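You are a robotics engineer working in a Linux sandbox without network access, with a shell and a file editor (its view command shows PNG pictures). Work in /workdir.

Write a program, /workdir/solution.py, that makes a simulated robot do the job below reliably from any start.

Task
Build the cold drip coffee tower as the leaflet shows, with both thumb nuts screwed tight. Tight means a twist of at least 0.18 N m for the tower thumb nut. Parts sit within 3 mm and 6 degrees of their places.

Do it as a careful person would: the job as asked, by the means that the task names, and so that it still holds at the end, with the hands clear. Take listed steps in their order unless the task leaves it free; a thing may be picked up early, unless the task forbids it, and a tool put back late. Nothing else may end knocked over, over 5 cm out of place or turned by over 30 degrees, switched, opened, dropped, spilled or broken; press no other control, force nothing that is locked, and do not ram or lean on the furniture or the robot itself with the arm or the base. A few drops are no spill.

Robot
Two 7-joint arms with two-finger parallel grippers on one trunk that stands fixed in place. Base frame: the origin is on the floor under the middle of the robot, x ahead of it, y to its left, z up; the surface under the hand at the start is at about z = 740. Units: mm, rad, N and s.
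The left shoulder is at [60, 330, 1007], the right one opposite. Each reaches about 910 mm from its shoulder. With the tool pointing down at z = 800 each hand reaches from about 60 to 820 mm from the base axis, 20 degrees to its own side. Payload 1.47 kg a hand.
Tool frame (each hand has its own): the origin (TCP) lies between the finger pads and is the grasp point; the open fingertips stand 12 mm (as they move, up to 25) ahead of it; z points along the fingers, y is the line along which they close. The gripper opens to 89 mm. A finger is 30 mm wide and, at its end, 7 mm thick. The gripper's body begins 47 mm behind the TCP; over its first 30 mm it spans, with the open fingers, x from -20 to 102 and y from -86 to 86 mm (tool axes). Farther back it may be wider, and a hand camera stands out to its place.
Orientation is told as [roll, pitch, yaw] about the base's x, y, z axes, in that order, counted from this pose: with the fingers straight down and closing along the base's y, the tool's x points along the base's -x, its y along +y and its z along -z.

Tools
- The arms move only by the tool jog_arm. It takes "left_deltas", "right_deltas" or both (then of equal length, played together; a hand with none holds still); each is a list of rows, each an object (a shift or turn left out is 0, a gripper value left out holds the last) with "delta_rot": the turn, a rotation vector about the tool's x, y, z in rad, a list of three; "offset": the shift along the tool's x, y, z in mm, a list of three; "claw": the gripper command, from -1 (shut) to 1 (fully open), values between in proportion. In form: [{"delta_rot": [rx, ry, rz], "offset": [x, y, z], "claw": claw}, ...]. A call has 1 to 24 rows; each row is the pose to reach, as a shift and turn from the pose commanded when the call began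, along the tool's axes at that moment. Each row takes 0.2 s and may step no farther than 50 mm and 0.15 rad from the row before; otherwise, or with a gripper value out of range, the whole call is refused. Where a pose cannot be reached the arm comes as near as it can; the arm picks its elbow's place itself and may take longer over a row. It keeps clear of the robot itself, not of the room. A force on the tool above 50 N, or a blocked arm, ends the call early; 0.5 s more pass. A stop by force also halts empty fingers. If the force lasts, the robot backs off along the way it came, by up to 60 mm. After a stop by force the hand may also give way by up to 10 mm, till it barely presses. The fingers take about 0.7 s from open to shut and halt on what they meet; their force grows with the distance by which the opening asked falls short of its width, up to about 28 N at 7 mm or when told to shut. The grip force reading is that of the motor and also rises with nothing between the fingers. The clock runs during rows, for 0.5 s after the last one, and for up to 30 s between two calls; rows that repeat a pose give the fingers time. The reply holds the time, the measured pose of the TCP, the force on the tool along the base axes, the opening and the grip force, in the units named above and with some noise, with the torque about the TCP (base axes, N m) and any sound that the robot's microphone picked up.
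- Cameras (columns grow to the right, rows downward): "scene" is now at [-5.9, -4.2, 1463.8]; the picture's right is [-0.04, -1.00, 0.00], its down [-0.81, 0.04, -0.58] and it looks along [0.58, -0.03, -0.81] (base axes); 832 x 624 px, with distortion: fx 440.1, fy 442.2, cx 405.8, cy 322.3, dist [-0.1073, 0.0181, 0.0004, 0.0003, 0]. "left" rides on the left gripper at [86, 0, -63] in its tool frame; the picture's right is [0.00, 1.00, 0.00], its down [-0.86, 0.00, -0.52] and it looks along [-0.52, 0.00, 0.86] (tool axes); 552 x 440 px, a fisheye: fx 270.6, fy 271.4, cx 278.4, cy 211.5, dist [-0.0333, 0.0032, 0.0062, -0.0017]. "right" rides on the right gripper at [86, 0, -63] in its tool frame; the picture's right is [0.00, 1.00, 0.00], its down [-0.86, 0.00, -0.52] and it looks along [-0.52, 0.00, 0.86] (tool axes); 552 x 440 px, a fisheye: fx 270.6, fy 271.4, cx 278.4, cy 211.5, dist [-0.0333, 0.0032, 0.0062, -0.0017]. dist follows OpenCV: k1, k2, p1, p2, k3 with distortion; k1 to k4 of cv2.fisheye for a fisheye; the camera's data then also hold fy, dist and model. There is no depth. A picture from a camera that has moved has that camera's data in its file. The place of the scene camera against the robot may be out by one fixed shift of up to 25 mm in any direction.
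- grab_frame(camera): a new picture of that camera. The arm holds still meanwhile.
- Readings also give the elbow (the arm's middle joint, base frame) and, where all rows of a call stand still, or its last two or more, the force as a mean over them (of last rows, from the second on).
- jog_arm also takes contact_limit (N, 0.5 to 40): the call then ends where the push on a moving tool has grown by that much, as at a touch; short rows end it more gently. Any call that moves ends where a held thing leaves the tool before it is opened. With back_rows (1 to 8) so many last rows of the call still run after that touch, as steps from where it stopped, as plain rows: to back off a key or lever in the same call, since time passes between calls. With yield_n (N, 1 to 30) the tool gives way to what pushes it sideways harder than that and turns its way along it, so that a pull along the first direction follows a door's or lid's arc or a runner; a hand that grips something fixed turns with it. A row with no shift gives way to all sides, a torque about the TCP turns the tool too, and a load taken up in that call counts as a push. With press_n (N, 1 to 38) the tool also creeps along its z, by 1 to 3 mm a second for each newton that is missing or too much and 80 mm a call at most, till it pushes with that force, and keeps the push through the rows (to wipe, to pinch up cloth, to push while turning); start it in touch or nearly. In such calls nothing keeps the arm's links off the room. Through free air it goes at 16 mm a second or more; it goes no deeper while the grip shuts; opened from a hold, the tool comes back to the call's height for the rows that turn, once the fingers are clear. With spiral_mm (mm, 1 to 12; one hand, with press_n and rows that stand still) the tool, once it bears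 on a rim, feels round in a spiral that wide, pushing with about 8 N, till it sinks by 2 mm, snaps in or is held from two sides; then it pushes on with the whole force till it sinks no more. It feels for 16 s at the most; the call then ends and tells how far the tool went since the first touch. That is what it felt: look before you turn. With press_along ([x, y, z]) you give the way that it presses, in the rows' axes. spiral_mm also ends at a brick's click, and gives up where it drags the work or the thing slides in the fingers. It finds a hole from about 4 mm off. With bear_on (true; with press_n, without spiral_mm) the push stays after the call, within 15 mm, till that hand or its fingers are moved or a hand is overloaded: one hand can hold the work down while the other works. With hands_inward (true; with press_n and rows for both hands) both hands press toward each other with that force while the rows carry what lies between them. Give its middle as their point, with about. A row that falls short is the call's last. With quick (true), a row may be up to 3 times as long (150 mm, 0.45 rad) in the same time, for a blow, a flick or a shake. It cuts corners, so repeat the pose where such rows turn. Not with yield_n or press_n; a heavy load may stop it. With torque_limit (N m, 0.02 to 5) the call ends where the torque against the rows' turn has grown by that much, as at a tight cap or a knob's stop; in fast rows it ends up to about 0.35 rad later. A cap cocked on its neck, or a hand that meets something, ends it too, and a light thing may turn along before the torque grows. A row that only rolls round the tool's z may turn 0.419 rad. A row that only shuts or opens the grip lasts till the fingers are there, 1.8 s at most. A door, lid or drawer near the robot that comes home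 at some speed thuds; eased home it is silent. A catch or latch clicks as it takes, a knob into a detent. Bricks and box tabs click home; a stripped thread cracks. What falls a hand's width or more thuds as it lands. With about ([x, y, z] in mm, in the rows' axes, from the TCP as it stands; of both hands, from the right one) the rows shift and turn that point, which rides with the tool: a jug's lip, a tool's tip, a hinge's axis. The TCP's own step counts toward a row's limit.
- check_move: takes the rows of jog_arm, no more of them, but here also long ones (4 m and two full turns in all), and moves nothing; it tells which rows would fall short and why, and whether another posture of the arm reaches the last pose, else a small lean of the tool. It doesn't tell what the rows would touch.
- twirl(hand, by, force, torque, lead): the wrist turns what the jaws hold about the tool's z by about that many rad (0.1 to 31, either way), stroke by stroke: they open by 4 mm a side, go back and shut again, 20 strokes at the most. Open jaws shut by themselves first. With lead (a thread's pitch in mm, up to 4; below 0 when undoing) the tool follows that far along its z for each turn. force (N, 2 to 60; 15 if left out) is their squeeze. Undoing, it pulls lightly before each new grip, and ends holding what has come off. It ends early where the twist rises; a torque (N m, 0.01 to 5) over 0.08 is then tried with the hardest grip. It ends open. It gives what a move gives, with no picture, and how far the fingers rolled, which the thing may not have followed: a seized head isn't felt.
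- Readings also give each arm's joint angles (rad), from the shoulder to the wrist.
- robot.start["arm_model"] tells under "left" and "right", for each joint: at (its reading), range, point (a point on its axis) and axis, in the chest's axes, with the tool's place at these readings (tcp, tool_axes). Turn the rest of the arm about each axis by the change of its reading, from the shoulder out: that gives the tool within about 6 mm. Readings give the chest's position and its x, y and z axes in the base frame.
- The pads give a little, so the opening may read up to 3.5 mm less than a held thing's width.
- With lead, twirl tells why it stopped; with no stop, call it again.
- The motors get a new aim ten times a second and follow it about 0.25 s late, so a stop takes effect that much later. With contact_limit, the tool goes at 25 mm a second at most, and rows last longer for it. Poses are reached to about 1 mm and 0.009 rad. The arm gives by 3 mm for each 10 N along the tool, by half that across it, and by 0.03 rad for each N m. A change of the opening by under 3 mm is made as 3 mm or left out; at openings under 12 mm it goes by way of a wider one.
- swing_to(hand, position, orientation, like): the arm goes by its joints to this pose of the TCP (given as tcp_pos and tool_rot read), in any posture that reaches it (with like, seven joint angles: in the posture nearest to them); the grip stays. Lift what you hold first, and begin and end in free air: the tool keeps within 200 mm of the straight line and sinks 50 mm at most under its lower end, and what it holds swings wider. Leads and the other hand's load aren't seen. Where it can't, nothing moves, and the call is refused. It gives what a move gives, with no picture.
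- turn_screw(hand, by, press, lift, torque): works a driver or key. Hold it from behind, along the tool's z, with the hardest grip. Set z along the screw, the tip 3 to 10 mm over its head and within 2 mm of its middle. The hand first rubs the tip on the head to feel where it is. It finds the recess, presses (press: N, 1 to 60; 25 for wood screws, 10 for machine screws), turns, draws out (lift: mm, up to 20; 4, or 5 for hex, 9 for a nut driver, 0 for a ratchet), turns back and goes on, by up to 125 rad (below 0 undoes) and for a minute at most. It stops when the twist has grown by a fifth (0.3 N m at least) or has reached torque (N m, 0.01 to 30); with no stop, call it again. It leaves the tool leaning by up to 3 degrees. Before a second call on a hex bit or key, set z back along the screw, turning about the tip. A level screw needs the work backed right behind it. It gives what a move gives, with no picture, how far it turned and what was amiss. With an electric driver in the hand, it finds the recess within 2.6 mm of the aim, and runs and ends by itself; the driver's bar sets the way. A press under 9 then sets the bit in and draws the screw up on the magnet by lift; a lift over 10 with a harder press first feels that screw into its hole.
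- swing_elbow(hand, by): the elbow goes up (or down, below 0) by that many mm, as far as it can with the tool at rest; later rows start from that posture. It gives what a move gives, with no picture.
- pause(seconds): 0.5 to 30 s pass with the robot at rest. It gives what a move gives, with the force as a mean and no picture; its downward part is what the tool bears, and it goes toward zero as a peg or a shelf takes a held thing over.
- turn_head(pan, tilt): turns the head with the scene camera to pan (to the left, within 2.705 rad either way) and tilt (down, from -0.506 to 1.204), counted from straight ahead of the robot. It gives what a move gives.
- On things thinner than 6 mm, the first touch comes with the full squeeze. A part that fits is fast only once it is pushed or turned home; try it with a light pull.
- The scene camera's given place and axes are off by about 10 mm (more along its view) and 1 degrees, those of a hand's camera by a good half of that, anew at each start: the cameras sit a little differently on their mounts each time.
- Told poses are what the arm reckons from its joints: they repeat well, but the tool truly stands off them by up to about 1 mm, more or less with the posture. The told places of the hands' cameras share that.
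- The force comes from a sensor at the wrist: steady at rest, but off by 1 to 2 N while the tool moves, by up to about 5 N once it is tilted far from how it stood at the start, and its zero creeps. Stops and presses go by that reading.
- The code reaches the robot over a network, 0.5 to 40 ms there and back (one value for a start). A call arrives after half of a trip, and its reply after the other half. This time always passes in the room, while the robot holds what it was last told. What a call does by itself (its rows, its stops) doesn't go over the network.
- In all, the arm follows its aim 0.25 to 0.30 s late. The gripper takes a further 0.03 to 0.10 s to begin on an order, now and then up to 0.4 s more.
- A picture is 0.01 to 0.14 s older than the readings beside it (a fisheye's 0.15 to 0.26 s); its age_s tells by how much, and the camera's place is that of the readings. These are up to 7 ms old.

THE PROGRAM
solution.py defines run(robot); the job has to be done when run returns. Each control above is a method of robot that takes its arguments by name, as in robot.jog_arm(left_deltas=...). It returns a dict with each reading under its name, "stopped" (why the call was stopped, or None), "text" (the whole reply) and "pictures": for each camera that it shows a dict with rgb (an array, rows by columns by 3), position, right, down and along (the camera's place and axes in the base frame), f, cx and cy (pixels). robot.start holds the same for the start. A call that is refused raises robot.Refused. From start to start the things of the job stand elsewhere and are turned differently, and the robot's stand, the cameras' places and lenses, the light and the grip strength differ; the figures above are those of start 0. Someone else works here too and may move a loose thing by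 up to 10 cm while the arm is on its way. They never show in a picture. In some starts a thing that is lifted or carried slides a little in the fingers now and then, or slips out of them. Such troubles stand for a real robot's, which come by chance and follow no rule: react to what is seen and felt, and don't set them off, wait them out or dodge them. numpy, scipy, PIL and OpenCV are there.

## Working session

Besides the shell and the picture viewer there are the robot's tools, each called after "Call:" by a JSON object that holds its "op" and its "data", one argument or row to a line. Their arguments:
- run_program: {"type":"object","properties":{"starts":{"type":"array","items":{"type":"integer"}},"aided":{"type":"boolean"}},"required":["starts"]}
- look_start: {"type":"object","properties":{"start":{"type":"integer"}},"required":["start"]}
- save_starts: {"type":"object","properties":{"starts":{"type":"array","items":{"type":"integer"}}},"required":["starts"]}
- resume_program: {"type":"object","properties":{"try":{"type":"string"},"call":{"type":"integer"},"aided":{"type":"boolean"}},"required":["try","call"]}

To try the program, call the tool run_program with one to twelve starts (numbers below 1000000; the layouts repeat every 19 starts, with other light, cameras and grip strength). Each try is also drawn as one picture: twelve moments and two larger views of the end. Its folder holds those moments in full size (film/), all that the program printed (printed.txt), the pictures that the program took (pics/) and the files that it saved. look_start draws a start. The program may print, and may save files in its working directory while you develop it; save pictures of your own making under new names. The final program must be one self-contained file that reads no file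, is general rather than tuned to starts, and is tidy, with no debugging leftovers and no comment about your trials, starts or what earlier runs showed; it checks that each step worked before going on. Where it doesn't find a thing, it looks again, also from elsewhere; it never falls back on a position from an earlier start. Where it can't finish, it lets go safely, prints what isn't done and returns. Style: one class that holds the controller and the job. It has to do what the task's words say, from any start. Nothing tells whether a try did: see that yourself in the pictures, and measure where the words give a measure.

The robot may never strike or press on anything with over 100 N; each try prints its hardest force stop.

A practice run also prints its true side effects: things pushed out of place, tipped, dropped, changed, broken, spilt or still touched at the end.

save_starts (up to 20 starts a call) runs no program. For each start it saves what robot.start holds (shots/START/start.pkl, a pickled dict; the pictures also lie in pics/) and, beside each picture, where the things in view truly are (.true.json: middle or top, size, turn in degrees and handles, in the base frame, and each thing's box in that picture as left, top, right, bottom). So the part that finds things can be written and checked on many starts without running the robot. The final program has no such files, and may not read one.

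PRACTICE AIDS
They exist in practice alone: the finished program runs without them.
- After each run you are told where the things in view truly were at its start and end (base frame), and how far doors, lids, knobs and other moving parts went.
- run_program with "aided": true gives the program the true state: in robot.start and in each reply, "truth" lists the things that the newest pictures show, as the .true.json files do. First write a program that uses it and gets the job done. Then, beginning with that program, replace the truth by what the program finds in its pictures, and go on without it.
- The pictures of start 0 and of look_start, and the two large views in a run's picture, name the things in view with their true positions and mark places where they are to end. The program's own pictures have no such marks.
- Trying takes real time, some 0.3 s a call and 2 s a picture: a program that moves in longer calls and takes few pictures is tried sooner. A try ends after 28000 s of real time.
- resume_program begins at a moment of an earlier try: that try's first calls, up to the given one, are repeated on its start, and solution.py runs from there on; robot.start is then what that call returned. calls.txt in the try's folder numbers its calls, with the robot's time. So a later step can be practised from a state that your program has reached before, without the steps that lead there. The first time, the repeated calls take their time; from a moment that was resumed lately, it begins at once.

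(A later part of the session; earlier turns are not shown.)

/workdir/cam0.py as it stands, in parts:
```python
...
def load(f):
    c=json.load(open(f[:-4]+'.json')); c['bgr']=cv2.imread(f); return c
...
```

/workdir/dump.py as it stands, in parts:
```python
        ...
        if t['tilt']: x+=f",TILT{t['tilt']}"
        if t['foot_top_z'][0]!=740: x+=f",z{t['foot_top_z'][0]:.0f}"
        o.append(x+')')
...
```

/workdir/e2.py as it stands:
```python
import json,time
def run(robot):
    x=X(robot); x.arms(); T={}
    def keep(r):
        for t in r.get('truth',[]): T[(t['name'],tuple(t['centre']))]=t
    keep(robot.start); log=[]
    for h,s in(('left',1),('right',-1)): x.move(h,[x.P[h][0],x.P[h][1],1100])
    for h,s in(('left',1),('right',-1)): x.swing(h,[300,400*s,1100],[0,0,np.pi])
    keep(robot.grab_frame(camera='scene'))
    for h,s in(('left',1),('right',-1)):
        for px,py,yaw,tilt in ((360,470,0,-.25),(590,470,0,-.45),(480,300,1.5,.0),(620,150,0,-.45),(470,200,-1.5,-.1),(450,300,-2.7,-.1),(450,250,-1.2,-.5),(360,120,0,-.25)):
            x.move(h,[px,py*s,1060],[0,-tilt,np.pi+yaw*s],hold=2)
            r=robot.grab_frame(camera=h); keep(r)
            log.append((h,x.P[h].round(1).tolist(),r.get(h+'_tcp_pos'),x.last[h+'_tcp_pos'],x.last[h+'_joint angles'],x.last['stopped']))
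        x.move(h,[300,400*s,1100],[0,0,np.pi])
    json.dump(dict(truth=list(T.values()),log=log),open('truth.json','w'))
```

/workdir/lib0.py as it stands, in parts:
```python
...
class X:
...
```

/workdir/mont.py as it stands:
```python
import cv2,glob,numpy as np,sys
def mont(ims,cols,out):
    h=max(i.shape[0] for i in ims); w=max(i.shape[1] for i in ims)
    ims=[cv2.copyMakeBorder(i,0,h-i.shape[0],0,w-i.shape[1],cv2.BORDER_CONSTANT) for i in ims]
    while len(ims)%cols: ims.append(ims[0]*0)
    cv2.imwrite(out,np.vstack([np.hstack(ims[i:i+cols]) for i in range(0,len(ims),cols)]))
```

Call:
{"op": "run_program", "data": {
  "starts": [0,1,2,3,4,5,6,7,8,9,10,11],
  "aided": true
}}

```text
start 0: the program ran to its end; ended at 60 s after 39 calls; force stops 0; side effects: none; picture: runs/009_start0/film.png
truly, at the start (base frame, mm): drip tower base middle [509.0, -47.0, 842.0], turned -96.0 degrees; coffee beaker middle [523.0, 457.0, 767.0], turned 58.0 degrees; beaker funnel middle [371.0, 109.0, 747.0], turned 177.0 degrees; amber filter cup middle [351.0, -115.0, 761.0], turned -4.0 degrees; mesh basket middle [400.0, -218.0, 758.0], turned 19.0 degrees; spreader lid middle [419.0, -505.0, 748.0], turned 18.0 degrees; brass drip nozzle middle [564.0, -383.0, 756.0], turned -107.0 degrees; blue water flask middle [398.0, -326.0, 771.0], turned 105.0 degrees; wooden flask lid middle [482.0, -361.0, 775.0], turned -90.0 degrees; tower post middle [443.0, 124.0, 777.0], turned -5.0 degrees; tower post middle [307.0, 191.0, 777.0], turned -175.0 degrees; tower post middle [692.0, 254.0, 777.0], turned 36.0 degrees; tower post middle [432.0, 235.0, 787.0], turned 7.0 degrees; tower plate middle [437.0, 270.0, 745.0], turned -94.0 degrees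; tower plate middle [658.0, -241.0, 745.0], turned -81.0 degrees; tower thumb nut middle [661.0, 111.0, 747.0], turned -5.0 degrees
truly, at the end (base frame, mm): drip tower base middle [509.0, -47.0, 842.0], turned -96.0 degrees; coffee beaker middle [523.0, 457.0, 767.0], turned 58.0 degrees; beaker funnel middle [371.0, 109.0, 747.0], turned 177.0 degrees; amber filter cup middle [351.0, -115.0, 761.0], turned -4.0 degrees; mesh basket middle [400.0, -218.0, 758.0], turned 19.0 degrees; spreader lid middle [419.0, -505.0, 748.0], turned 18.0 degrees; brass drip nozzle middle [564.0, -383.0, 756.0], turned -107.0 degrees; blue water flask middle [398.0, -326.0, 771.0], turned 105.0 degrees; wooden flask lid middle [482.0, -361.0, 775.0], turned -90.0 degrees; tower post middle [443.0, 124.0, 777.0], turned -5.0 degrees; tower post middle [307.0, 191.0, 777.0], turned -175.0 degrees; tower post middle [692.0, 254.0, 777.0], turned 36.0 degrees; tower post middle [432.0, 235.0, 787.0], turned 7.0 degrees; tower plate middle [437.0, 270.0, 745.0], turned -94.0 degrees; tower plate middle [658.0, -241.0, 745.0], turned -81.0 degrees; tower thumb nut middle [661.0, 111.0, 747.0], turned -5.0 degrees

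start 1: the program ran to its end; ended at 58 s after 39 calls; force stops 0; side effects: none; picture: runs/009_start1/film.png
truly, at the start (base frame, mm): drip tower base middle [610.0, -150.0, 842.0], turned -90.0 degrees; coffee beaker middle [741.0, -90.0, 767.0], turned 9.0 degrees; beaker funnel middle [833.0, 97.0, 747.0], turned 129.0 degrees; amber filter cup middle [457.0, -496.0, 761.0], turned 77.0 degrees; mesh basket middle [423.0, -407.0, 758.0], turned -177.0 degrees; spreader lid middle [495.0, -635.0, 748.0], turned 69.0 degrees; brass drip nozzle middle [487.0, -293.0, 756.0], turned 12.0 degrees; blue water flask middle [483.0, -203.0, 771.0], turned 39.0 degrees; wooden flask lid middle [574.0, -482.0, 775.0], turned -85.0 degrees; tower post middle [557.0, 59.0, 787.0], turned -153.0 degrees; tower post middle [509.0, -6.0, 777.0], turned -65.0 degrees; tower post middle [440.0, 7.0, 777.0], turned 72.0 degrees; tower post middle [392.0, 216.0, 777.0], turned -94.0 degrees; tower plate middle [563.0, 125.0, 745.0], turned -91.0 degrees; tower plate middle [673.0, -507.0, 745.0], turned -107.0 degrees; tower thumb nut middle [462.0, 262.0, 747.0], turned 75.0 degrees
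truly, at the end (base frame, mm): drip tower base middle [610.0, -150.0, 842.0], turned -90.0 degrees; coffee beaker middle [741.0, -90.0, 767.0], turned 9.0 degrees; beaker funnel middle [833.0, 97.0, 747.0], turned 129.0 degrees; amber filter cup middle [457.0, -496.0, 761.0], turned 77.0 degrees; mesh basket middle [423.0, -407.0, 758.0], turned -177.0 degrees; spreader lid middle [495.0, -635.0, 748.0], turned 69.0 degrees; brass drip nozzle middle [487.0, -293.0, 756.0], turned 12.0 degrees; blue water flask middle [483.0, -203.0, 771.0], turned 39.0 degrees; wooden flask lid middle [574.0, -482.0, 775.0], turned -85.0 degrees; tower post middle [557.0, 59.0, 787.0], turned -153.0 degrees; tower post middle [509.0, -6.0, 777.0], turned -65.0 degrees; tower post middle [440.0, 7.0, 777.0], turned 72.0 degrees; tower post middle [392.0, 216.0, 777.0], turned -94.0 degrees; tower plate middle [563.0, 125.0, 745.0], turned -91.0 degrees; tower plate middle [673.0, -507.0, 745.0], turned -107.0 degrees; tower thumb nut middle [462.0, 262.0, 747.0], turned 75.0 degrees

start 2: the program ran to its end; ended at 58 s after 39 calls; force stops 0; side effects: none; picture: runs/009_start2/film.png
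truly, at the start (base frame, mm): drip tower base middle [592.0, -201.0, 842.0], turned 15.0 degrees; coffee beaker middle [533.0, 249.0, 767.0], turned 127.0 degrees; beaker funnel middle [463.0, 82.0, 747.0], turned -123.0 degrees; amber filter cup middle [433.0, -154.0, 761.0], turned -27.0 degrees; mesh basket middle [383.0, -632.0, 758.0], turned -53.0 degrees; spreader lid middle [372.0, -389.0, 748.0], turned 63.0 degrees; brass drip nozzle middle [546.0, -578.0, 756.0], turned -150.0 degrees; blue water flask middle [692.0, -444.0, 771.0], turned 156.0 degrees; wooden flask lid middle [531.0, -465.0, 775.0], turned -71.0 degrees; tower post middle [716.0, 34.0, 777.0], turned 160.0 degrees; tower post middle [711.0, 160.0, 777.0], turned 33.0 degrees; tower post middle [545.0, 77.0, 787.0], turned 71.0 degrees; tower post middle [473.0, 148.0, 777.0], turned -166.0 degrees; tower plate middle [556.0, 92.0, 745.0], turned -88.0 degrees; tower plate middle [653.0, -443.0, 745.0], turned -105.0 degrees; tower thumb nut middle [406.0, 320.0, 747.0], turned -100.0 degrees
truly, at the end (base frame, mm): drip tower base middle [592.0, -201.0, 842.0], turned 15.0 degrees; coffee beaker middle [533.0, 249.0, 767.0], turned 127.0 degrees; beaker funnel middle [463.0, 82.0, 747.0], turned -123.0 degrees; amber filter cup middle [433.0, -154.0, 761.0], turned -27.0 degrees; mesh basket middle [383.0, -632.0, 758.0], turned -53.0 degrees; spreader lid middle [372.0, -389.0, 748.0], turned 63.0 degrees; brass drip nozzle middle [546.0, -578.0, 756.0], turned -150.0 degrees; blue water flask middle [692.0, -444.0, 771.0], turned 156.0 degrees; wooden flask lid middle [531.0, -465.0, 775.0], turned -71.0 degrees; tower post middle [716.0, 34.0, 777.0], turned 160.0 degrees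; tower post middle [711.0, 160.0, 777.0], turned 33.0 degrees; tower post middle [545.0, 77.0, 787.0], turned 71.0 degrees; tower post middle [473.0, 148.0, 777.0], turned -166.0 degrees; tower plate middle [556.0, 92.0, 745.0], turned -88.0 degrees; tower plate middle [653.0, -443.0, 745.0], turned -105.0 degrees; tower thumb nut middle [406.0, 320.0, 747.0], turned -100.0 degrees

start 3: the program ran to its end; ended at 58 s after 39 calls; force stops 0; side effects: none; picture: runs/009_start3/film.png
truly, at the start (base frame, mm): drip tower base middle [749.0, 30.0, 842.0], turned 0.0 degrees; coffee beaker middle [428.0, 259.0, 767.0], turned 5.0 degrees; beaker funnel middle [394.0, 371.0, 747.0], turned 0.0 degrees; amber filter cup middle [404.0, -80.0, 761.0], turned -9.0 degrees; mesh basket middle [385.0, -388.0, 758.0], turned 167.0 degrees; spreader lid middle [504.0, -511.0, 748.0], turned 78.0 degrees; brass drip nozzle middle [463.0, 5.0, 756.0], turned 15.0 degrees; blue water flask middle [614.0, -245.0, 771.0], turned 94.0 degrees; wooden flask lid middle [527.0, -401.0, 775.0], turned -80.0 degrees; tower post middle [549.0, 396.0, 777.0], turned -97.0 degrees; tower post middle [525.0, 86.0, 777.0], turned -54.0 degrees; tower post middle [583.0, 143.0, 777.0], turned -24.0 degrees; tower post middle [368.0, 167.0, 777.0], turned -85.0 degrees; tower plate middle [529.0, 193.0, 745.0], turned -90.0 degrees; tower plate middle [590.0, -126.0, 745.0], turned -167.0 degrees; tower thumb nut middle [366.0, 88.0, 747.0], turned 170.0 degrees
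truly, at the end (base frame, mm): drip tower base middle [749.0, 30.0, 842.0], turned 0.0 degrees; coffee beaker middle [428.0, 259.0, 767.0], turned 5.0 degrees; beaker funnel middle [394.0, 371.0, 747.0], turned 0.0 degrees; amber filter cup middle [404.0, -80.0, 761.0], turned -9.0 degrees; mesh basket middle [385.0, -388.0, 758.0], turned 167.0 degrees; spreader lid middle [504.0, -511.0, 748.0], turned 78.0 degrees; brass drip nozzle middle [463.0, 5.0, 756.0], turned 15.0 degrees; blue water flask middle [614.0, -245.0, 771.0], turned 94.0 degrees; wooden flask lid middle [527.0, -401.0, 775.0], turned -80.0 degrees; tower post middle [549.0, 396.0, 777.0], turned -97.0 degrees; tower post middle [525.0, 86.0, 777.0], turned -54.0 degrees; tower post middle [583.0, 143.0, 777.0], turned -24.0 degrees; tower post middle [368.0, 167.0, 777.0], turned -85.0 degrees; tower plate middle [529.0, 193.0, 745.0], turned -90.0 degrees; tower plate middle [590.0, -126.0, 745.0], turned -167.0 degrees; tower thumb nut middle [366.0, 88.0, 747.0], turned 170.0 degrees

start 4: the program ran to its end; ended at 59 s after 39 calls; force stops 0; side effects: none; picture: runs/009_start4/film.png
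truly, at the start (base frame, mm): drip tower base middle [510.0, 4.0, 842.0], turned -90.0 degrees; coffee beaker middle [353.0, 40.0, 767.0], turned 147.0 degrees; beaker funnel middle [461.0, 403.0, 747.0], turned 84.0 degrees; amber filter cup middle [617.0, 17.0, 761.0], turned -85.0 degrees; mesh basket middle [392.0, -84.0, 758.0], turned -20.0 degrees; spreader lid middle [350.0, -367.0, 748.0], turned 138.0 degrees; brass drip nozzle middle [412.0, -445.0, 756.0], turned 23.0 degrees; blue water flask middle [364.0, -259.0, 771.0], turned -37.0 degrees; wooden flask lid middle [495.0, -331.0, 775.0], turned -76.0 degrees; tower post middle [586.0, 284.0, 750.0], turned -89.0 degrees; tower post middle [433.0, 202.0, 777.0], turned 38.0 degrees; tower post middle [431.0, 27.0, 777.0], turned -46.0 degrees; tower post middle [594.0, 72.0, 777.0], turned -131.0 degrees; tower plate middle [520.0, 249.0, 745.0], turned -78.0 degrees; tower plate middle [596.0, -282.0, 745.0], turned 81.0 degrees; tower thumb nut middle [326.0, 241.0, 747.0], turned 31.0 degrees
truly, at the end (base frame, mm): drip tower base middle [510.0, 4.0, 842.0], turned -90.0 degrees; coffee beaker middle [353.0, 40.0, 767.0], turned 147.0 degrees; beaker funnel middle [461.0, 403.0, 747.0], turned 84.0 degrees; amber filter cup middle [617.0, 17.0, 761.0], turned -85.0 degrees; mesh basket middle [392.0, -84.0, 758.0], turned -20.0 degrees; spreader lid middle [350.0, -367.0, 748.0], turned 138.0 degrees; brass drip nozzle middle [412.0, -445.0, 756.0], turned 23.0 degrees; blue water flask middle [364.0, -259.0, 771.0], turned -37.0 degrees; wooden flask lid middle [495.0, -331.0, 775.0], turned -76.0 degrees; tower post middle [586.0, 284.0, 750.0], turned -89.0 degrees; tower post middle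 [433.0, 202.0, 777.0], turned 38.0 degrees; tower post middle [431.0, 27.0, 777.0], turned -46.0 degrees; tower post middle [594.0, 72.0, 777.0], turned -131.0 degrees; tower plate middle [520.0, 249.0, 745.0], turned -78.0 degrees; tower plate middle [596.0, -282.0, 745.0], turned 81.0 degrees; tower thumb nut middle [326.0, 241.0, 747.0], turned 31.0 degrees

start 5: the program ran to its end; ended at 59 s after 39 calls; force stops 0; side effects: none; picture: runs/009_start5/film.png
truly, at the start (base frame, mm): drip tower base middle [685.0, 16.0, 842.0], turned -128.0 degrees; coffee beaker middle [558.0, 214.0, 767.0], turned 50.0 degrees; beaker funnel middle [537.0, 67.0, 747.0], turned -86.0 degrees; amber filter cup middle [484.0, -471.0, 761.0], turned 83.0 degrees; mesh basket middle [459.0, -180.0, 758.0], turned -176.0 degrees; spreader lid middle [465.0, -345.0, 748.0], turned 81.0 degrees; brass drip nozzle middle [507.0, -22.0, 756.0], turned 128.0 degrees; blue water flask middle [672.0, -272.0, 781.0], turned -168.0 degrees; wooden flask lid middle [555.0, -332.0, 775.0], turned -89.0 degrees; tower post middle [395.0, 318.0, 777.0], turned 164.0 degrees; tower post middle [754.0, 190.0, 777.0], turned 16.0 degrees; tower post middle [649.0, 201.0, 750.0], turned 93.0 degrees; tower post middle [532.0, 479.0, 787.0], turned 144.0 degrees; tower plate middle [520.0, 459.0, 745.0], turned 79.0 degrees; tower plate middle [675.0, -343.0, 745.0], turned -88.0 degrees; tower thumb nut middle [483.0, 235.0, 747.0], turned 84.0 degrees
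truly, at the end (base frame, mm): drip tower base middle [685.0, 16.0, 842.0], turned -128.0 degrees; coffee beaker middle [558.0, 214.0, 767.0], turned 50.0 degrees; beaker funnel middle [537.0, 67.0, 747.0], turned -86.0 degrees; amber filter cup middle [484.0, -471.0, 761.0], turned 83.0 degrees; mesh basket middle [459.0, -180.0, 758.0], turned -176.0 degrees; spreader lid middle [465.0, -345.0, 748.0], turned 81.0 degrees; brass drip nozzle middle [507.0, -22.0, 756.0], turned 128.0 degrees; blue water flask middle [672.0, -272.0, 781.0], turned -168.0 degrees; wooden flask lid middle [555.0, -332.0, 775.0], turned -89.0 degrees; tower post middle [395.0, 318.0, 777.0], turned 164.0 degrees; tower post middle [754.0, 190.0, 777.0], turned 16.0 degrees; tower post middle [649.0, 201.0, 750.0], turned 93.0 degrees; tower post middle [532.0, 479.0, 787.0], turned 144.0 degrees; tower plate middle [520.0, 459.0, 745.0], turned 79.0 degrees; tower plate middle [675.0, -343.0, 745.0], turned -88.0 degrees; tower thumb nut middle [483.0, 235.0, 747.0], turned 84.0 degrees

start 6: the program ran to its end; ended at 58 s after 39 calls; force stops 0; side effects: none; picture: runs/009_start6/film.png
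truly, at the start (base frame, mm): drip tower base middle [579.0, -117.0, 842.0], turned 0.0 degrees; coffee beaker middle [772.0, -67.0, 767.0], turned -39.0 degrees; beaker funnel middle [542.0, 100.0, 747.0], turned 137.0 degrees; amber filter cup middle [607.0, -224.0, 761.0], turned -36.0 degrees; mesh basket middle [658.0, -314.0, 758.0], turned 6.0 degrees; spreader lid middle [525.0, -335.0, 748.0], turned 3.0 degrees; brass drip nozzle middle [471.0, -552.0, 756.0], turned -31.0 degrees; blue water flask middle [717.0, -427.0, 781.0], turned 74.0 degrees; wooden flask lid middle [611.0, -528.0, 775.0], turned -92.0 degrees; tower post middle [488.0, 71.0, 777.0], turned 87.0 degrees; tower post middle [691.0, 256.0, 777.0], turned 28.0 degrees; tower post middle [499.0, -3.0, 777.0], turned 43.0 degrees; tower post middle [502.0, 200.0, 777.0], turned -130.0 degrees; tower plate middle [635.0, 42.0, 745.0], turned -97.0 degrees; tower plate middle [706.0, -461.0, 745.0], turned -83.0 degrees; tower thumb nut middle [559.0, 203.0, 747.0], turned 151.0 degrees
truly, at the end (base frame, mm): drip tower base middle [579.0, -117.0, 842.0], turned 0.0 degrees; coffee beaker middle [772.0, -67.0, 767.0], turned -39.0 degrees; beaker funnel middle [542.0, 100.0, 747.0], turned 137.0 degrees; amber filter cup middle [607.0, -224.0, 761.0], turned -36.0 degrees; mesh basket middle [658.0, -314.0, 758.0], turned 6.0 degrees; spreader lid middle [525.0, -335.0, 748.0], turned 3.0 degrees; brass drip nozzle middle [471.0, -552.0, 756.0], turned -31.0 degrees; blue water flask middle [717.0, -427.0, 781.0], turned 74.0 degrees; wooden flask lid middle [611.0, -528.0, 775.0], turned -92.0 degrees; tower post middle [488.0, 71.0, 777.0], turned 87.0 degrees; tower post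 middle [691.0, 256.0, 777.0], turned 28.0 degrees; tower post middle [499.0, -3.0, 777.0], turned 43.0 degrees; tower post middle [502.0, 200.0, 777.0], turned -130.0 degrees; tower plate middle [635.0, 42.0, 745.0], turned -97.0 degrees; tower plate middle [706.0, -461.0, 745.0], turned -83.0 degrees; tower thumb nut middle [559.0, 203.0, 747.0], turned 151.0 degrees

start 7: the program ran to its end; ended at 60 s after 39 calls; force stops 0; side effects: none; picture: runs/009_start7/film.png
truly, at the start (base frame, mm): drip tower base middle [458.0, 27.0, 842.0], turned -98.0 degrees; coffee beaker middle [305.0, 355.0, 767.0], turned 129.0 degrees; beaker funnel middle [327.0, 265.0, 747.0], turned -20.0 degrees; amber filter cup middle [298.0, 68.0, 761.0], turned -49.0 degrees; mesh basket middle [308.0, -156.0, 758.0], turned -65.0 degrees; spreader lid middle [286.0, -401.0, 748.0], turned -119.0 degrees; brass drip nozzle middle [327.0, -8.0, 756.0], turned 93.0 degrees; blue water flask middle [292.0, -272.0, 771.0], turned -153.0 degrees; wooden flask lid middle [418.0, -361.0, 775.0], turned -95.0 degrees; tower post middle [569.0, 408.0, 777.0], turned 149.0 degrees; tower post middle [489.0, 328.0, 777.0], turned -177.0 degrees; tower post middle [499.0, 270.0, 777.0], turned -153.0 degrees; tower post middle [325.0, 454.0, 777.0], turned -99.0 degrees; tower plate middle [415.0, 255.0, 745.0], turned -97.0 degrees; tower plate middle [676.0, 94.0, 745.0], turned 0.0 degrees; tower thumb nut middle [641.0, 302.0, 747.0], turned -89.0 degrees
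truly, at the end (base frame, mm): drip tower base middle [458.0, 27.0, 842.0], turned -98.0 degrees; coffee beaker middle [305.0, 355.0, 767.0], turned 129.0 degrees; beaker funnel middle [327.0, 265.0, 747.0], turned -20.0 degrees; amber filter cup middle [298.0, 68.0, 761.0], turned -49.0 degrees; mesh basket middle [308.0, -156.0, 758.0], turned -65.0 degrees; spreader lid middle [286.0, -401.0, 748.0], turned -119.0 degrees; brass drip nozzle middle [327.0, -8.0, 756.0], turned 93.0 degrees; blue water flask middle [292.0, -272.0, 771.0], turned -153.0 degrees; wooden flask lid middle [418.0, -361.0, 775.0], turned -95.0 degrees; tower post middle [569.0, 408.0, 777.0], turned 149.0 degrees; tower post middle [489.0, 328.0, 777.0], turned -177.0 degrees; tower post middle [499.0, 270.0, 777.0], turned -153.0 degrees; tower post middle [325.0, 454.0, 777.0], turned -99.0 degrees; tower plate middle [415.0, 255.0, 745.0], turned -97.0 degrees; tower plate middle [676.0, 94.0, 745.0], turned 0.0 degrees; tower thumb nut middle [641.0, 302.0, 747.0], turned -89.0 degrees

start 8: the program ran to its end; ended at 58 s after 39 calls; force stops 0; side effects: none; picture: runs/009_start8/film.png
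truly, at the start (base frame, mm): drip tower base middle [641.0, 102.0, 842.0], turned 89.0 degrees; coffee beaker middle [429.0, 435.0, 767.0], turned 45.0 degrees; beaker funnel middle [395.0, 146.0, 747.0], turned -81.0 degrees; amber filter cup middle [499.0, 75.0, 761.0], turned 79.0 degrees; mesh basket middle [360.0, -235.0, 758.0], turned -21.0 degrees; spreader lid middle [456.0, -419.0, 748.0], turned 96.0 degrees; brass drip nozzle middle [600.0, -358.0, 756.0], turned -126.0 degrees; blue water flask middle [557.0, -209.0, 770.0], turned -131.0 degrees; wooden flask lid middle [456.0, -273.0, 775.0], turned -107.0 degrees; tower post middle [384.0, 297.0, 777.0], turned -149.0 degrees; tower post middle [343.0, 210.0, 777.0], turned 127.0 degrees; tower post middle [581.0, 278.0, 777.0], turned 102.0 degrees; tower post middle [392.0, 75.0, 777.0], turned -21.0 degrees; tower plate middle [501.0, 214.0, 745.0], turned -74.0 degrees; tower plate middle [616.0, -154.0, 745.0], turned 82.0 degrees; tower thumb nut middle [733.0, 301.0, 747.0], turned -100.0 degrees
truly, at the end (base frame, mm): drip tower base middle [641.0, 102.0, 842.0], turned 89.0 degrees; coffee beaker middle [429.0, 435.0, 767.0], turned 45.0 degrees; beaker funnel middle [395.0, 146.0, 747.0], turned -81.0 degrees; amber filter cup middle [499.0, 75.0, 761.0], turned 79.0 degrees; mesh basket middle [360.0, -235.0, 758.0], turned -21.0 degrees; spreader lid middle [456.0, -419.0, 748.0], turned 96.0 degrees; brass drip nozzle middle [600.0, -358.0, 756.0], turned -126.0 degrees; blue water flask middle [557.0, -209.0, 770.0], turned -131.0 degrees; wooden flask lid middle [456.0, -273.0, 775.0], turned -107.0 degrees; tower post middle [384.0, 297.0, 777.0], turned -149.0 degrees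; tower post middle [343.0, 210.0, 777.0], turned 127.0 degrees; tower post middle [581.0, 278.0, 777.0], turned 102.0 degrees; tower post middle [392.0, 75.0, 777.0], turned -21.0 degrees; tower plate middle [501.0, 214.0, 745.0], turned -74.0 degrees; tower plate middle [616.0, -154.0, 745.0], turned 82.0 degrees; tower thumb nut middle [733.0, 301.0, 747.0], turned -100.0 degrees

start 9: the program ran to its end; ended at 58 s after 39 calls; force stops 0; side effects: none; picture: runs/009_start9/film.png
truly, at the start (base frame, mm): drip tower base middle [439.0, -158.0, 842.0], turned 34.0 degrees; coffee beaker middle [571.0, 357.0, 767.0], turned -81.0 degrees; beaker funnel middle [450.0, 323.0, 747.0], turned 95.0 degrees; amber filter cup middle [641.0, -117.0, 761.0], turned -33.0 degrees; mesh basket middle [599.0, -491.0, 758.0], turned 79.0 degrees; spreader lid middle [351.0, -536.0, 748.0], turned 162.0 degrees; brass drip nozzle middle [617.0, -6.0, 756.0], turned -135.0 degrees; blue water flask middle [345.0, -325.0, 771.0], turned 171.0 degrees; wooden flask lid middle [490.0, -438.0, 775.0], turned -90.0 degrees; tower post middle [456.0, 24.0, 777.0], turned -149.0 degrees; tower post middle [639.0, 179.0, 777.0], turned 6.0 degrees; tower post middle [611.0, 49.0, 777.0], turned -40.0 degrees; tower post middle [443.0, 142.0, 760.0], turned -54.0 degrees; tower plate middle [468.0, 163.0, 745.0], turned -99.0 degrees; tower plate middle [591.0, -323.0, 745.0], turned 91.0 degrees; tower thumb nut middle [659.0, 251.0, 747.0], turned -37.0 degrees
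truly, at the end (base frame, mm): drip tower base middle [439.0, -158.0, 842.0], turned 34.0 degrees; coffee beaker middle [571.0, 357.0, 767.0], turned -81.0 degrees; beaker funnel middle [450.0, 323.0, 747.0], turned 95.0 degrees; amber filter cup middle [641.0, -117.0, 761.0], turned -33.0 degrees; mesh basket middle [599.0, -491.0, 758.0], turned 79.0 degrees; spreader lid middle [351.0, -536.0, 748.0], turned 162.0 degrees; brass drip nozzle middle [617.0, -6.0, 756.0], turned -135.0 degrees; blue water flask middle [345.0, -325.0, 771.0], turned 171.0 degrees; wooden flask lid middle [490.0, -438.0, 775.0], turned -90.0 degrees; tower post middle [456.0, 24.0, 777.0], turned -149.0 degrees; tower post middle [639.0, 179.0, 777.0], turned 6.0 degrees; tower post middle [611.0, 49.0, 777.0], turned -40.0 degrees; tower post middle [443.0, 142.0, 760.0], turned -54.0 degrees; tower plate middle [468.0, 163.0, 745.0], turned -99.0 degrees; tower plate middle [591.0, -323.0, 745.0], turned 91.0 degrees; tower thumb nut middle [659.0, 251.0, 747.0], turned -37.0 degrees

start 10: the program ran to its end; ended at 59 s after 39 calls; force stops 0; side effects: none; picture: runs/009_start10/film.png
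truly, at the start (base frame, mm): drip tower base middle [633.0, -48.0, 842.0], turned 168.0 degrees; coffee beaker middle [385.0, 363.0, 767.0], turned 162.0 degrees; beaker funnel middle [427.0, -77.0, 747.0], turned 171.0 degrees; amber filter cup middle [394.0, -306.0, 761.0], turned -48.0 degrees; mesh basket middle [605.0, -399.0, 758.0], turned -108.0 degrees; spreader lid middle [486.0, -447.0, 748.0], turned 95.0 degrees; brass drip nozzle middle [438.0, -460.0, 756.0], turned 171.0 degrees; blue water flask middle [680.0, -202.0, 781.0], turned 63.0 degrees; wooden flask lid middle [522.0, -329.0, 775.0], turned -75.0 degrees; tower post middle [537.0, 445.0, 777.0], turned 104.0 degrees; tower post middle [486.0, 172.0, 787.0], turned 30.0 degrees; tower post middle [437.0, 114.0, 787.0], turned 97.0 degrees; tower post middle [720.0, 235.0, 777.0], turned 0.0 degrees; tower plate middle [462.0, 176.0, 745.0], turned -110.0 degrees; tower plate middle [681.0, -231.0, 745.0], turned -64.0 degrees; tower thumb nut middle [437.0, 298.0, 747.0], turned -14.0 degrees
truly, at the end (base frame, mm): drip tower base middle [633.0, -48.0, 842.0], turned 168.0 degrees; coffee beaker middle [385.0, 363.0, 767.0], turned 162.0 degrees; beaker funnel middle [427.0, -77.0, 747.0], turned 171.0 degrees; amber filter cup middle [394.0, -306.0, 761.0], turned -48.0 degrees; mesh basket middle [605.0, -399.0, 758.0], turned -108.0 degrees; spreader lid middle [486.0, -447.0, 748.0], turned 95.0 degrees; brass drip nozzle middle [438.0, -460.0, 756.0], turned 171.0 degrees; blue water flask middle [680.0, -202.0, 781.0], turned 63.0 degrees; wooden flask lid middle [522.0, -329.0, 775.0], turned -75.0 degrees; tower post middle [537.0, 445.0, 777.0], turned 104.0 degrees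; tower post middle [486.0, 172.0, 787.0], turned 30.0 degrees; tower post middle [437.0, 114.0, 787.0], turned 97.0 degrees; tower post middle [720.0, 235.0, 777.0], turned 0.0 degrees; tower plate middle [462.0, 176.0, 745.0], turned -110.0 degrees; tower plate middle [681.0, -231.0, 745.0], turned -64.0 degrees; tower thumb nut middle [437.0, 298.0, 747.0], turned -14.0 degrees

start 11: the program ran to its end; ended at 58 s after 39 calls; force stops 0; side effects: none; picture: runs/009_start11/film.png
truly, at the start (base frame, mm): drip tower base middle [482.0, 121.0, 842.0], turned 14.0 degrees; coffee beaker middle [316.0, 181.0, 767.0], turned -72.0 degrees; beaker funnel middle [472.0, 464.0, 747.0], turned -70.0 degrees; amber filter cup middle [472.0, -18.0, 761.0], turned 4.0 degrees; mesh basket middle [335.0, -414.0, 758.0], turned -170.0 degrees; spreader lid middle [333.0, -282.0, 748.0], turned -116.0 degrees; brass drip nozzle middle [347.0, -218.0, 754.0], turned 24.0 degrees; blue water flask middle [365.0, -17.0, 771.0], turned 131.0 degrees; wooden flask lid middle [460.0, -237.0, 775.0], turned -103.0 degrees; tower post middle [341.0, 406.0, 777.0], turned -120.0 degrees; tower post middle [624.0, 373.0, 750.0], turned -86.0 degrees; tower post middle [528.0, 267.0, 789.0], turned 114.0 degrees; tower post middle [336.0, 102.0, 777.0], turned -112.0 degrees; tower plate middle [375.0, 287.0, 745.0], turned -15.0 degrees; tower plate middle [580.0, -295.0, 745.0], turned -93.0 degrees; tower thumb nut middle [654.0, 321.0, 747.0], turned -171.0 degrees
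truly, at the end (base frame, mm): drip tower base middle [482.0, 121.0, 842.0], turned 14.0 degrees; coffee beaker middle [316.0, 181.0, 767.0], turned -72.0 degrees; beaker funnel middle [472.0, 464.0, 747.0], turned -70.0 degrees; amber filter cup middle [472.0, -18.0, 761.0], turned 4.0 degrees; mesh basket middle [335.0, -414.0, 758.0], turned -170.0 degrees; spreader lid middle [333.0, -282.0, 748.0], turned -116.0 degrees; brass drip nozzle middle [347.0, -218.0, 754.0], turned 24.0 degrees; blue water flask middle [365.0, -17.0, 771.0], turned 131.0 degrees; wooden flask lid middle [460.0, -237.0, 775.0], turned -103.0 degrees; tower post middle [341.0, 406.0, 777.0], turned -120.0 degrees; tower post middle [624.0, 373.0, 750.0], turned -86.0 degrees; tower post middle [528.0, 267.0, 789.0], turned 114.0 degrees; tower post middle [336.0, 102.0, 777.0], turned -112.0 degrees; tower plate middle [375.0, 287.0, 745.0], turned -15.0 degrees; tower plate middle [580.0, -295.0, 745.0], turned -93.0 degrees; tower thumb nut middle [654.0, 321.0, 747.0], turned -171.0 degrees
```

```bash
cd /workdir
cat > vis0.py <<'E'
import numpy as np, cv2, json, glob
from types import SimpleNamespace as NS
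from scipy.spatial.transform import Rotation as Rot
from scipy.optimize import least_squares
np.set_printoptions(precision=2,suppress=True,linewidth=200)
def loadv(f):
    c=json.load(open(f[:-4]+'.json')); c['rgb']=cv2.imread(f)[...,::-1].copy()
    M=Rot.from_matrix(np.array([c['right'],c['down'],c['along']])).as_matrix()
    return NS(hand=f.split('_')[-1][:-4],c=c,rgb=c['rgb'],p0=np.array(c['position']),M0=M)
def survey(d): return [loadv(f) for f in sorted(glob.glob(d+'/pics/*.png'))[4:]]
def pose(v,m): return v.p0+v.M0.T@m[3:], Rot.from_rotvec(m[:3]).as_matrix()@v.M0
def lens(c,X):
    k=c['dist']; r=np.hypot(X[...,0],X[...,1]); th=np.arctan2(r,X[...,2]); t2=th*th
    s=th*(1+t2*(k[0]+t2*(k[1]+t2*(k[2]+t2*k[3]))))/np.maximum(r,1e-9)
    return np.stack([c['f']*X[...,0]*s+c['cx'],c['fy']*X[...,1]*s+c['cy']],-1)
def unlens(c,uv):
    k=c['dist']; a=(uv-[c['cx'],c['cy']])/[c['f'],c['fy']]; d=np.linalg.norm(a,axis=-1); th=d.copy()
    for _ in range(8):
        t2=th*th; th=d/(1+t2*(k[0]+t2*(k[1]+t2*(k[2]+t2*k[3]))))
    return np.concatenate([a*(np.sin(th)/np.maximum(d,1e-9))[...,None],np.cos(th)[...,None]],-1)
def proj(v,m,P):
    p,M=pose(v,m); return lens(v.c,(P-p)@M.T)
DIRS=[f'runs/009_start{i}' for i in range(12)]+['runs/008_start14']
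E
cat > t2.py <<'E'
from vis0 import *
import time,sys,pickle
def calib(V,hand,zw=0):
    V=[v for v in V if v.hand==hand]; m=np.zeros(6); sift=cv2.SIFT_create(1500,contrastThreshold=0.015)
    F=[]
    for v in V:
        g=cv2.cvtColor(v.rgb,cv2.COLOR_RGB2GRAY); yy,xx=np.mgrid[:440,:552]
        mask=((np.hypot(xx-278,yy-212)<265)&((yy<225)|((yy<330)&(abs(xx-278)<75)))).astype(np.uint8)
        k,d=sift.detectAndCompute(g,mask); uv=np.array([q.pt for q in k])-0.25
        F.append((unlens(v.c,uv),d))
    A=[];B=[];I=[];J=[]
    for i in range(len(V)):
        for j in range(i):
            ms=[a for a,b in cv2.BFMatcher().knnMatch(F[i][1],F[j][1],k=2) if a.distance<0.75*b.distance]
            for a in ms: A.append(F[i][0][a.queryIdx]);B.append(F[j][0][a.trainIdx]);I.append(i);J.append(j)
    A,B,I,J=map(np.array,(A,B,I,J)); P0=np.array([v.p0 for v in V]); M0=np.array([v.M0 for v in V])
    def res(m,full=False):
        p=P0+M0.transpose(0,2,1)@m[3:]; M=Rot.from_rotvec(m[:3]).as_matrix()@M0
        a=np.einsum('nji,nj->ni',M[I],A); b=np.einsum('nji,nj->ni',M[J],B); t=p[J]-p[I]
        e=np.einsum('ni,ni->n',np.cross(a,b),t)/np.sqrt((np.cross(a,t)**2).sum(1)+(np.cross(b,t)**2).sum(1))*270
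        return e
    for sc in (4,1.5,0.5):
        r=least_squares(lambda m:np.r_[res(m),m[:3]/0.03,m[3:]/15],m,loss='cauchy',f_scale=sc,x_scale=[.003]*3+[1]*3); m=r.x
    e=res(m); C=np.linalg.inv(r.jac.T@r.jac)
    return m,len(e),(abs(e)<1).sum(),np.std(e[abs(e)<1]),np.sqrt(np.diag(C))*0.4
out={}
for d in DIRS:
    V=survey(d)
    for h in('left','right'):
        t=time.time(); m,n,ni,sd,s=calib(V,h); out[d,h]=m
        print(d[5:],h,np.degrees(m[:3]),m[3:],n,ni,round(sd,2),np.degrees(s[:3]),s[3:],round(time.time()-t,1))
pickle.dump(out,open('/tmp/mounts.pkl','wb'))
E
python3 t2.py
```

```text
009_start0 left [ 0.45  0.17 -0.24] [-0.44  1.18 -4.94] 746 199 0.46 [0.05 0.04 0.04] [0.35 0.52 0.85] 0.6
009_start0 right [-0.2  -0.16 -0.19] [-1.2   1.23  0.27] 2164 1231 0.34 [0.03 0.02 0.01] [0.16 0.2  0.23] 0.6
009_start1 left [ 0.87 -0.4   0.22] [-2.11  1.6  -7.17] 868 319 0.41 [0.03 0.03 0.03] [0.26 0.39 0.78] 0.4
009_start1 right [-0.41 -0.6  -0.43] [ 5.66 -1.09 13.44] 1498 847 0.33 [0.02 0.01 0.01] [0.15 0.19 0.35] 0.5
009_start2 left [-0.01  0.16 -0.1 ] [-4.14  2.25 -8.74] 920 295 0.44 [0.03 0.03 0.04] [0.26 0.37 0.64] 0.5
009_start2 right [ 0.51  0.73 -0.47] [ 1.45 -0.6   0.13] 1733 989 0.34 [0.02 0.02 0.01] [0.16 0.18 0.29] 0.5
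009_start3 left [ 0.59  0.23 -0.19] [ 5.74 -6.74 -3.09] 1136 319 0.44 [0.03 0.02 0.03] [0.13 0.38 0.58] 0.5
009_start3 right [-0.15  0.31 -0.07] [ 5.08  6.94 -3.44] 2070 1235 0.31 [0.02 0.02 0.01] [0.15 0.16 0.22] 0.5
009_start4 left [ 0.14  0.06 -0.35] [ 2.03 -2.02 -5.23] 1004 388 0.43 [0.04 0.04 0.03] [0.28 0.33 0.44] 0.5
009_start4 right [-0.05 -0.38  0.97] [-2.94 -0.36 -5.79] 2103 1124 0.41 [0.03 0.02 0.02] [0.16 0.2  0.27] 0.5
009_start5 left [ 0.24 -0.12 -0.66] [3.11 4.   7.94] 1021 404 0.39 [0.02 0.02 0.03] [0.25 0.41 0.79] 0.5
009_start5 right [ 0.39 -0.14  0.27] [ 3.53 -9.55 11.71] 1755 974 0.33 [0.03 0.01 0.02] [0.15 0.24 0.28] 0.5
009_start6 left [ 0.11 -0.63 -0.59] [ 2.86  5.07 -4.99] 1112 393 0.42 [0.02 0.02 0.03] [0.24 0.39 0.69] 0.5
009_start6 right [ 0.03 -0.03  0.35] [-4.22 -7.72 -6.22] 1684 981 0.31 [0.02 0.01 0.01] [0.17 0.22 0.31] 0.5
009_start7 left [-0.09  0.23  0.29] [-7.29  1.   -3.81] 1216 453 0.45 [0.06 0.03 0.03] [0.27 0.5  0.43] 0.6
009_start7 right [-0.64  0.19  0.16] [-0.26  4.68 -5.67] 2239 1334 0.34 [0.02 0.02 0.01] [0.13 0.12 0.2 ] 0.6
009_start8 left [-0.24 -0.16 -0.18] [-1.03  2.44 15.06] 1069 327 0.45 [0.03 0.04 0.03] [0.31 0.3  0.53] 0.5
009_start8 right [-0.06 -0.41  0.15] [ 5.69 -4.45 -6.33] 2122 1251 0.34 [0.03 0.01 0.01] [0.15 0.23 0.25] 0.6
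009_start9 left [-0.19  0.02  0.08] [ 2.24 -0.05  8.39] 1047 303 0.47 [0.02 0.03 0.03] [0.19 0.26 0.62] 0.5
009_start9 right [ 0.38  0.01 -0.64] [0.12 4.46 0.65] 1909 1243 0.35 [0.03 0.01 0.01] [0.13 0.21 0.24] 0.5
009_start10 left [ 0.34 -0.42 -0.54] [1.67 4.06 2.13] 1001 335 0.43 [0.04 0.04 0.03] [0.3  0.37 0.56] 0.7
009_start10 right [-0.43  0.05 -0.44] [-1.04 -0.47  3.24] 2000 1103 0.33 [0.03 0.01 0.01] [0.15 0.21 0.24] 0.8
009_start11 left [ 0.12 -0.75 -0.26] [ 3.15  3.1  -4.95] 995 279 0.39 [0.04 0.03 0.03] [0.26 0.35 0.55] 0.7
009_start11 right [ 0.15 -0.75 -0.06] [ 3.36 -0.47  3.25] 1953 1042 0.37 [0.04 0.02 0.02] [0.2  0.23 0.23] 0.6
008_start14 left [ 0.12  0.36 -0.08] [ 8.26  5.58 10.23] 1022 344 0.38 [0.02 0.04 0.03] [0.29 0.23 0.52] 0.7
008_start14 right [ 0.41 -0.14 -0.1 ] [ -6.58   4.83 -16.47] 1974 1029 0.39 [0.03 0.02 0.01] [0.21 0.22 0.25] 0.9
```

```bash
cd /workdir; cat > t3.py <<'E'
from vis0 import *
from mont import mont
import pickle
out=pickle.load(open('/tmp/mounts.pkl','rb'))
Mc=np.array([[0,1,0],[-0.8553,0,-0.5182],[-0.5182,0,0.8553]]); pc=np.array([86.2,0,-62.7])
ims=[]
for d in DIRS[:8]+DIRS[-2:]:
    V=survey(d)
    for h in('left','right'):
        W=[v for v in V if v.hand==h]; img=np.mean([v.rgb for v in W],0).astype(np.uint8)
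        v=NS(p0=pc,M0=Mc,c=W[0].c)
        o=[]
        for s in(-1,1):
            y,z=np.meshgrid(s*np.arange(36,62,1/6)[::s],np.arange(-14,18,1/6))
            uv=proj(v,out[d,h],np.stack([y*0+15,y,z],-1)).astype(np.float32)
            im=cv2.remap(img,uv[...,0],uv[...,1],cv2.INTER_CUBIC); im=(255*(im/255)**0.5).astype(np.uint8)[...,::-1].copy()
            X=int((44.45-36)*6) if s>0 else int((62-44.45)*6)-1; im[:,X]=(0,0,255); im[int(26*6)]=(0,0,255)
            o.append(im)
        ims.append(np.hstack(o))
mont(ims,4,'/tmp/a.png')
E
python3 t3.py
```

```text
(no output)
```

View /tmp/a.png

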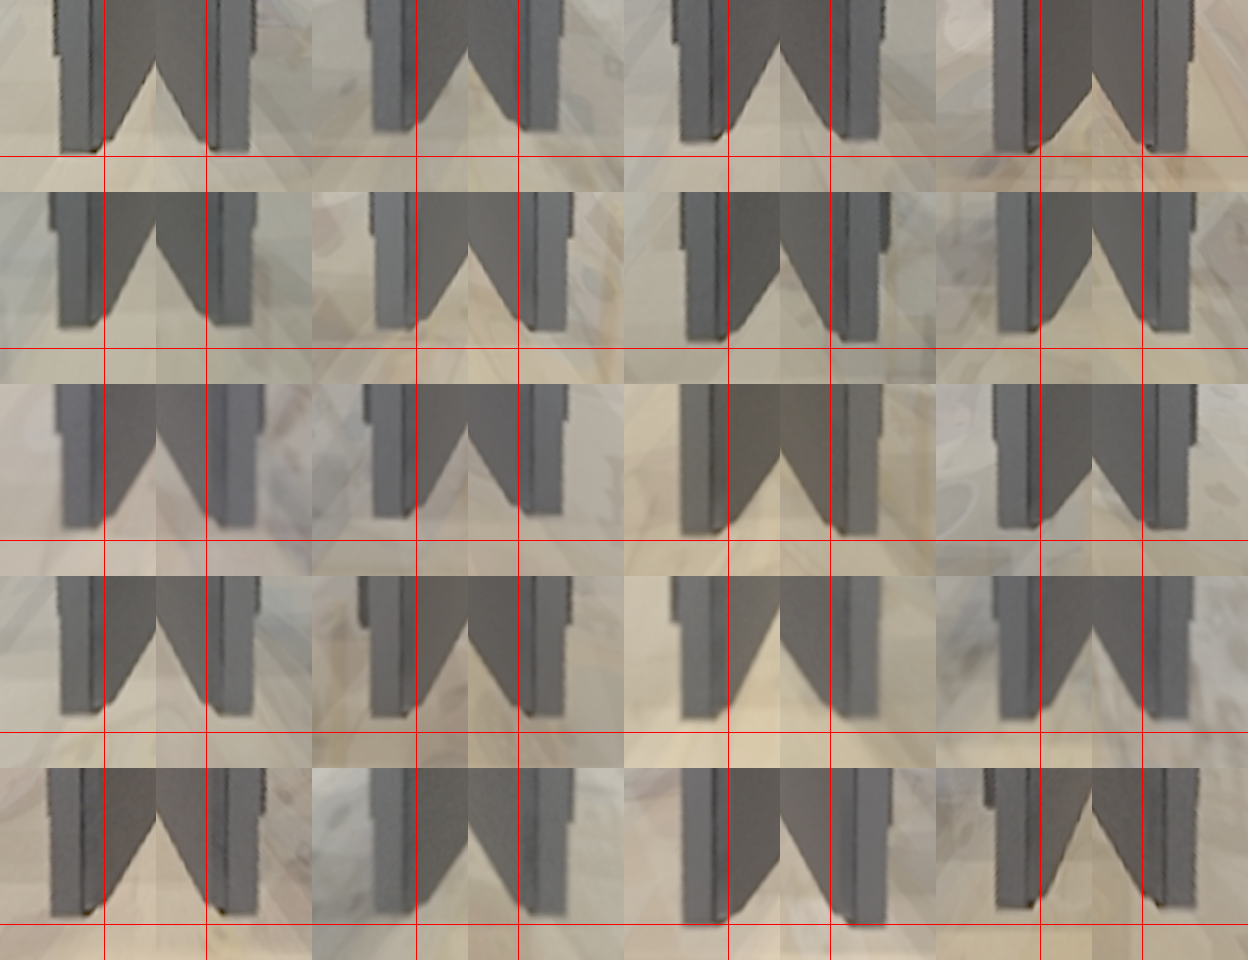

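```bash
cd /workdir
python3 -c "import matplotlib; print(matplotlib.__version__)"; python3 -c "import sklearn" ; cat > t4.py <<'E'
from vis0 import *
import pickle
out=pickle.load(open('/tmp/mounts.pkl','rb'))
rng=np.random.default_rng(0)
def feat(rgb):
    L=np.log(cv2.GaussianBlur(rgb.astype(np.float32),(0,0),0.7)+8)
    return np.stack([L[...,0]-L[...,1],L[...,1]-L[...,2],L[...,1]],-1)
yy,xx=np.mgrid[:440,:552]
MASK=((np.hypot(xx-278,yy-212)<270)&((yy<225)|((yy<330)&(abs(xx-278)<75))))
S={}
body={'amber filter cup':(20,12,38),'beaker funnel':(22,12,15),'blue water flask':(22,14,56),'brass drip nozzle':(15,20,32),'coffee beaker':(22,5,50),'mesh basket':(18,5,34),'spreader lid':(20,10,16),'tower post':(6,10,70),'tower thumb nut':(10,5,14),'wooden flask lid':(22,8,13)}
for d in DIRS:
    V=survey(d); T=json.load(open(d+'/truth.json'))['truth']
    for v in V:
        f=feat(v.rgb); w=MASK&(f[...,0]>0.02)&(f[...,0]<0.35)&(f[...,1]>0.2)&(f[...,1]<0.8)&(f[...,2]>4.4)
        ref=np.median(f[w],0); f=f-ref
        S.setdefault('ref',[]).append(ref[None])
        def add(n,P):
            uv=proj(v,out[d,v.hand],P).round().astype(int); ok=(uv>=0).all(1)&(uv<[552,440]).all(1); uv=uv[ok]; uv=uv[MASK[uv[:,1],uv[:,0]]]
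            S.setdefault(n,[]).append(f[uv[:,1],uv[:,0]])
        add('table',np.c_[rng.uniform(400,650,300),rng.uniform(-500,400,300),np.full(300,740)])
        for t in T:
            if t['tilt']: continue
            c=np.array(t['centre']); n=t['name']; a=np.radians(t['yaw']); Rz=Rot.from_euler('z',a).as_matrix()
            if n in body:
                r,z0,z1=body[n]; an=rng.uniform(0,6.3,40); rr=r*np.sqrt(rng.uniform(0,1,40))
                add(n,np.c_[c[0]+rr*np.cos(an),c[1]+rr*np.sin(an),t['foot_top_z'][0]+rng.uniform(z0,z1,40)])
            elif n=='tower plate': add(n,np.c_[rng.uniform(-80,80,40),rng.choice([-20,20],40),np.full(40,5)]@Rz.T+c)
            else: add(n,np.c_[rng.uniform(-90,90,40),rng.uniform(-45,45,40),np.full(40,-82)]@Rz.T+c)
S={k:np.vstack(v) for k,v in S.items()}
pickle.dump(S,open('/tmp/S.pkl','wb'))
for k,v in S.items(): print(k[:14].ljust(14),len(v),*[np.percentile(v[:,i],[5,25,50,75,95]) for i in range(3)])
im=np.full((800,1600,3),255,np.uint8); cols=[(0,0,0),(0,128,255),(200,200,200),(255,0,0),(0,200,200),(0,200,0),(128,0,128),(80,80,80),(0,0,200),(0,255,255),(100,100,255),(255,0,255),(255,255,0)]
for (k,v),c in zip([(k,S[k]) for k in ['table']+list(body)+['tower plate','drip tower base']],cols):
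    v=v[rng.permutation(len(v))[:1500]]
    for p in v:
        cv2.circle(im,(int(350+p[0]*500),int(500-p[1]*250)),1,c,-1); cv2.circle(im,(int(1350+p[2]*250),int(500-p[1]*250)),1,c,-1)
    cv2.putText(im,k,(10,20+18*cols.index(c)),0,0.5,c,2)
cv2.imwrite('/tmp/a.png',im)
E
python3 t4.py
```

```text
ref            208 [0.09 0.11 0.12 0.14 0.16] [0.23 0.25 0.27 0.31 0.34] [4.92 5.   5.06 5.13 5.19]
table          36555 [-0.15 -0.01  0.    0.02  0.24] [-0.28 -0.05 -0.    0.05  0.14] [-0.77 -0.24 -0.04  0.03  0.11]
drip tower bas 5423 [-0.18 -0.17 -0.16 -0.14  0.03] [-0.35 -0.31 -0.29 -0.26  0.  ] [-0.9  -0.65 -0.54 -0.44 -0.36]
coffee beaker  3776 [-0.2  -0.15 -0.11 -0.09 -0.08] [-0.24 -0.19 -0.16 -0.13 -0.08] [-0.16 -0.08 -0.02  0.02  0.09]
beaker funnel  4407 [-0.13 -0.12 -0.12 -0.11 -0.09] [-0.29 -0.25 -0.23 -0.21 -0.18] [0.   0.18 0.24 0.29 0.35]
amber filter c 4677 [0.01 0.09 0.14 0.23 0.28] [-0.1   0.12  0.25  0.38  0.47] [-0.49 -0.36 -0.23 -0.12  0.02]
mesh basket    3763 [-0.15 -0.14 -0.13 -0.1   0.  ] [-0.31 -0.28 -0.25 -0.2  -0.06] [-0.79 -0.52 -0.29 -0.07  0.15]
spreader lid   3096 [-0.16 -0.15 -0.14 -0.13 -0.09] [-0.35 -0.31 -0.29 -0.27 -0.22] [-1.19 -1.08 -0.95 -0.8  -0.53]
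brass drip noz 3353 [0.02 0.06 0.12 0.21 0.38] [0.52 0.73 0.85 1.09 1.42] [-1.13 -0.6  -0.31 -0.08  0.17]
blue water fla 3169 [-0.48 -0.42 -0.37 -0.28 -0.17] [-0.63 -0.54 -0.44 -0.39 -0.31] [-0.56 -0.44 -0.31 -0.16  0.01]
wooden flask l 3380 [0.16 0.25 0.34 0.4  0.49] [-0.22 -0.17 -0.12 -0.06  0.01] [-1.27 -0.99 -0.86 -0.69 -0.54]
tower post     15693 [0.22 0.33 0.43 0.49 0.56] [-0.14  0.03  0.15  0.2   0.26] [-1.66 -1.34 -1.2  -0.94 -0.61]
tower plate    8776 [0.12 0.19 0.24 0.32 0.4 ] [-0.24 -0.17 -0.13 -0.07  0.01] [-0.89 -0.72 -0.6  -0.49 -0.37]
tower thumb nu 4359 [0.02 0.03 0.05 0.1  0.27] [0.48 0.62 0.69 0.81 1.18] [-1.06 -0.35 -0.08  0.05  0.13]Traceback (most recent call last):
  File "<string>", line 1, in <module>
    import matplotlib; print(matplotlib.__version__)
    ^^^^^^^^^^^^^^^^^
ModuleNotFoundError: No module named 'matplotlib'
Traceback (most recent call last):
  File "<string>", line 1, in <module>
    import sklearn
ModuleNotFoundError: No module named 'sklearn'
```

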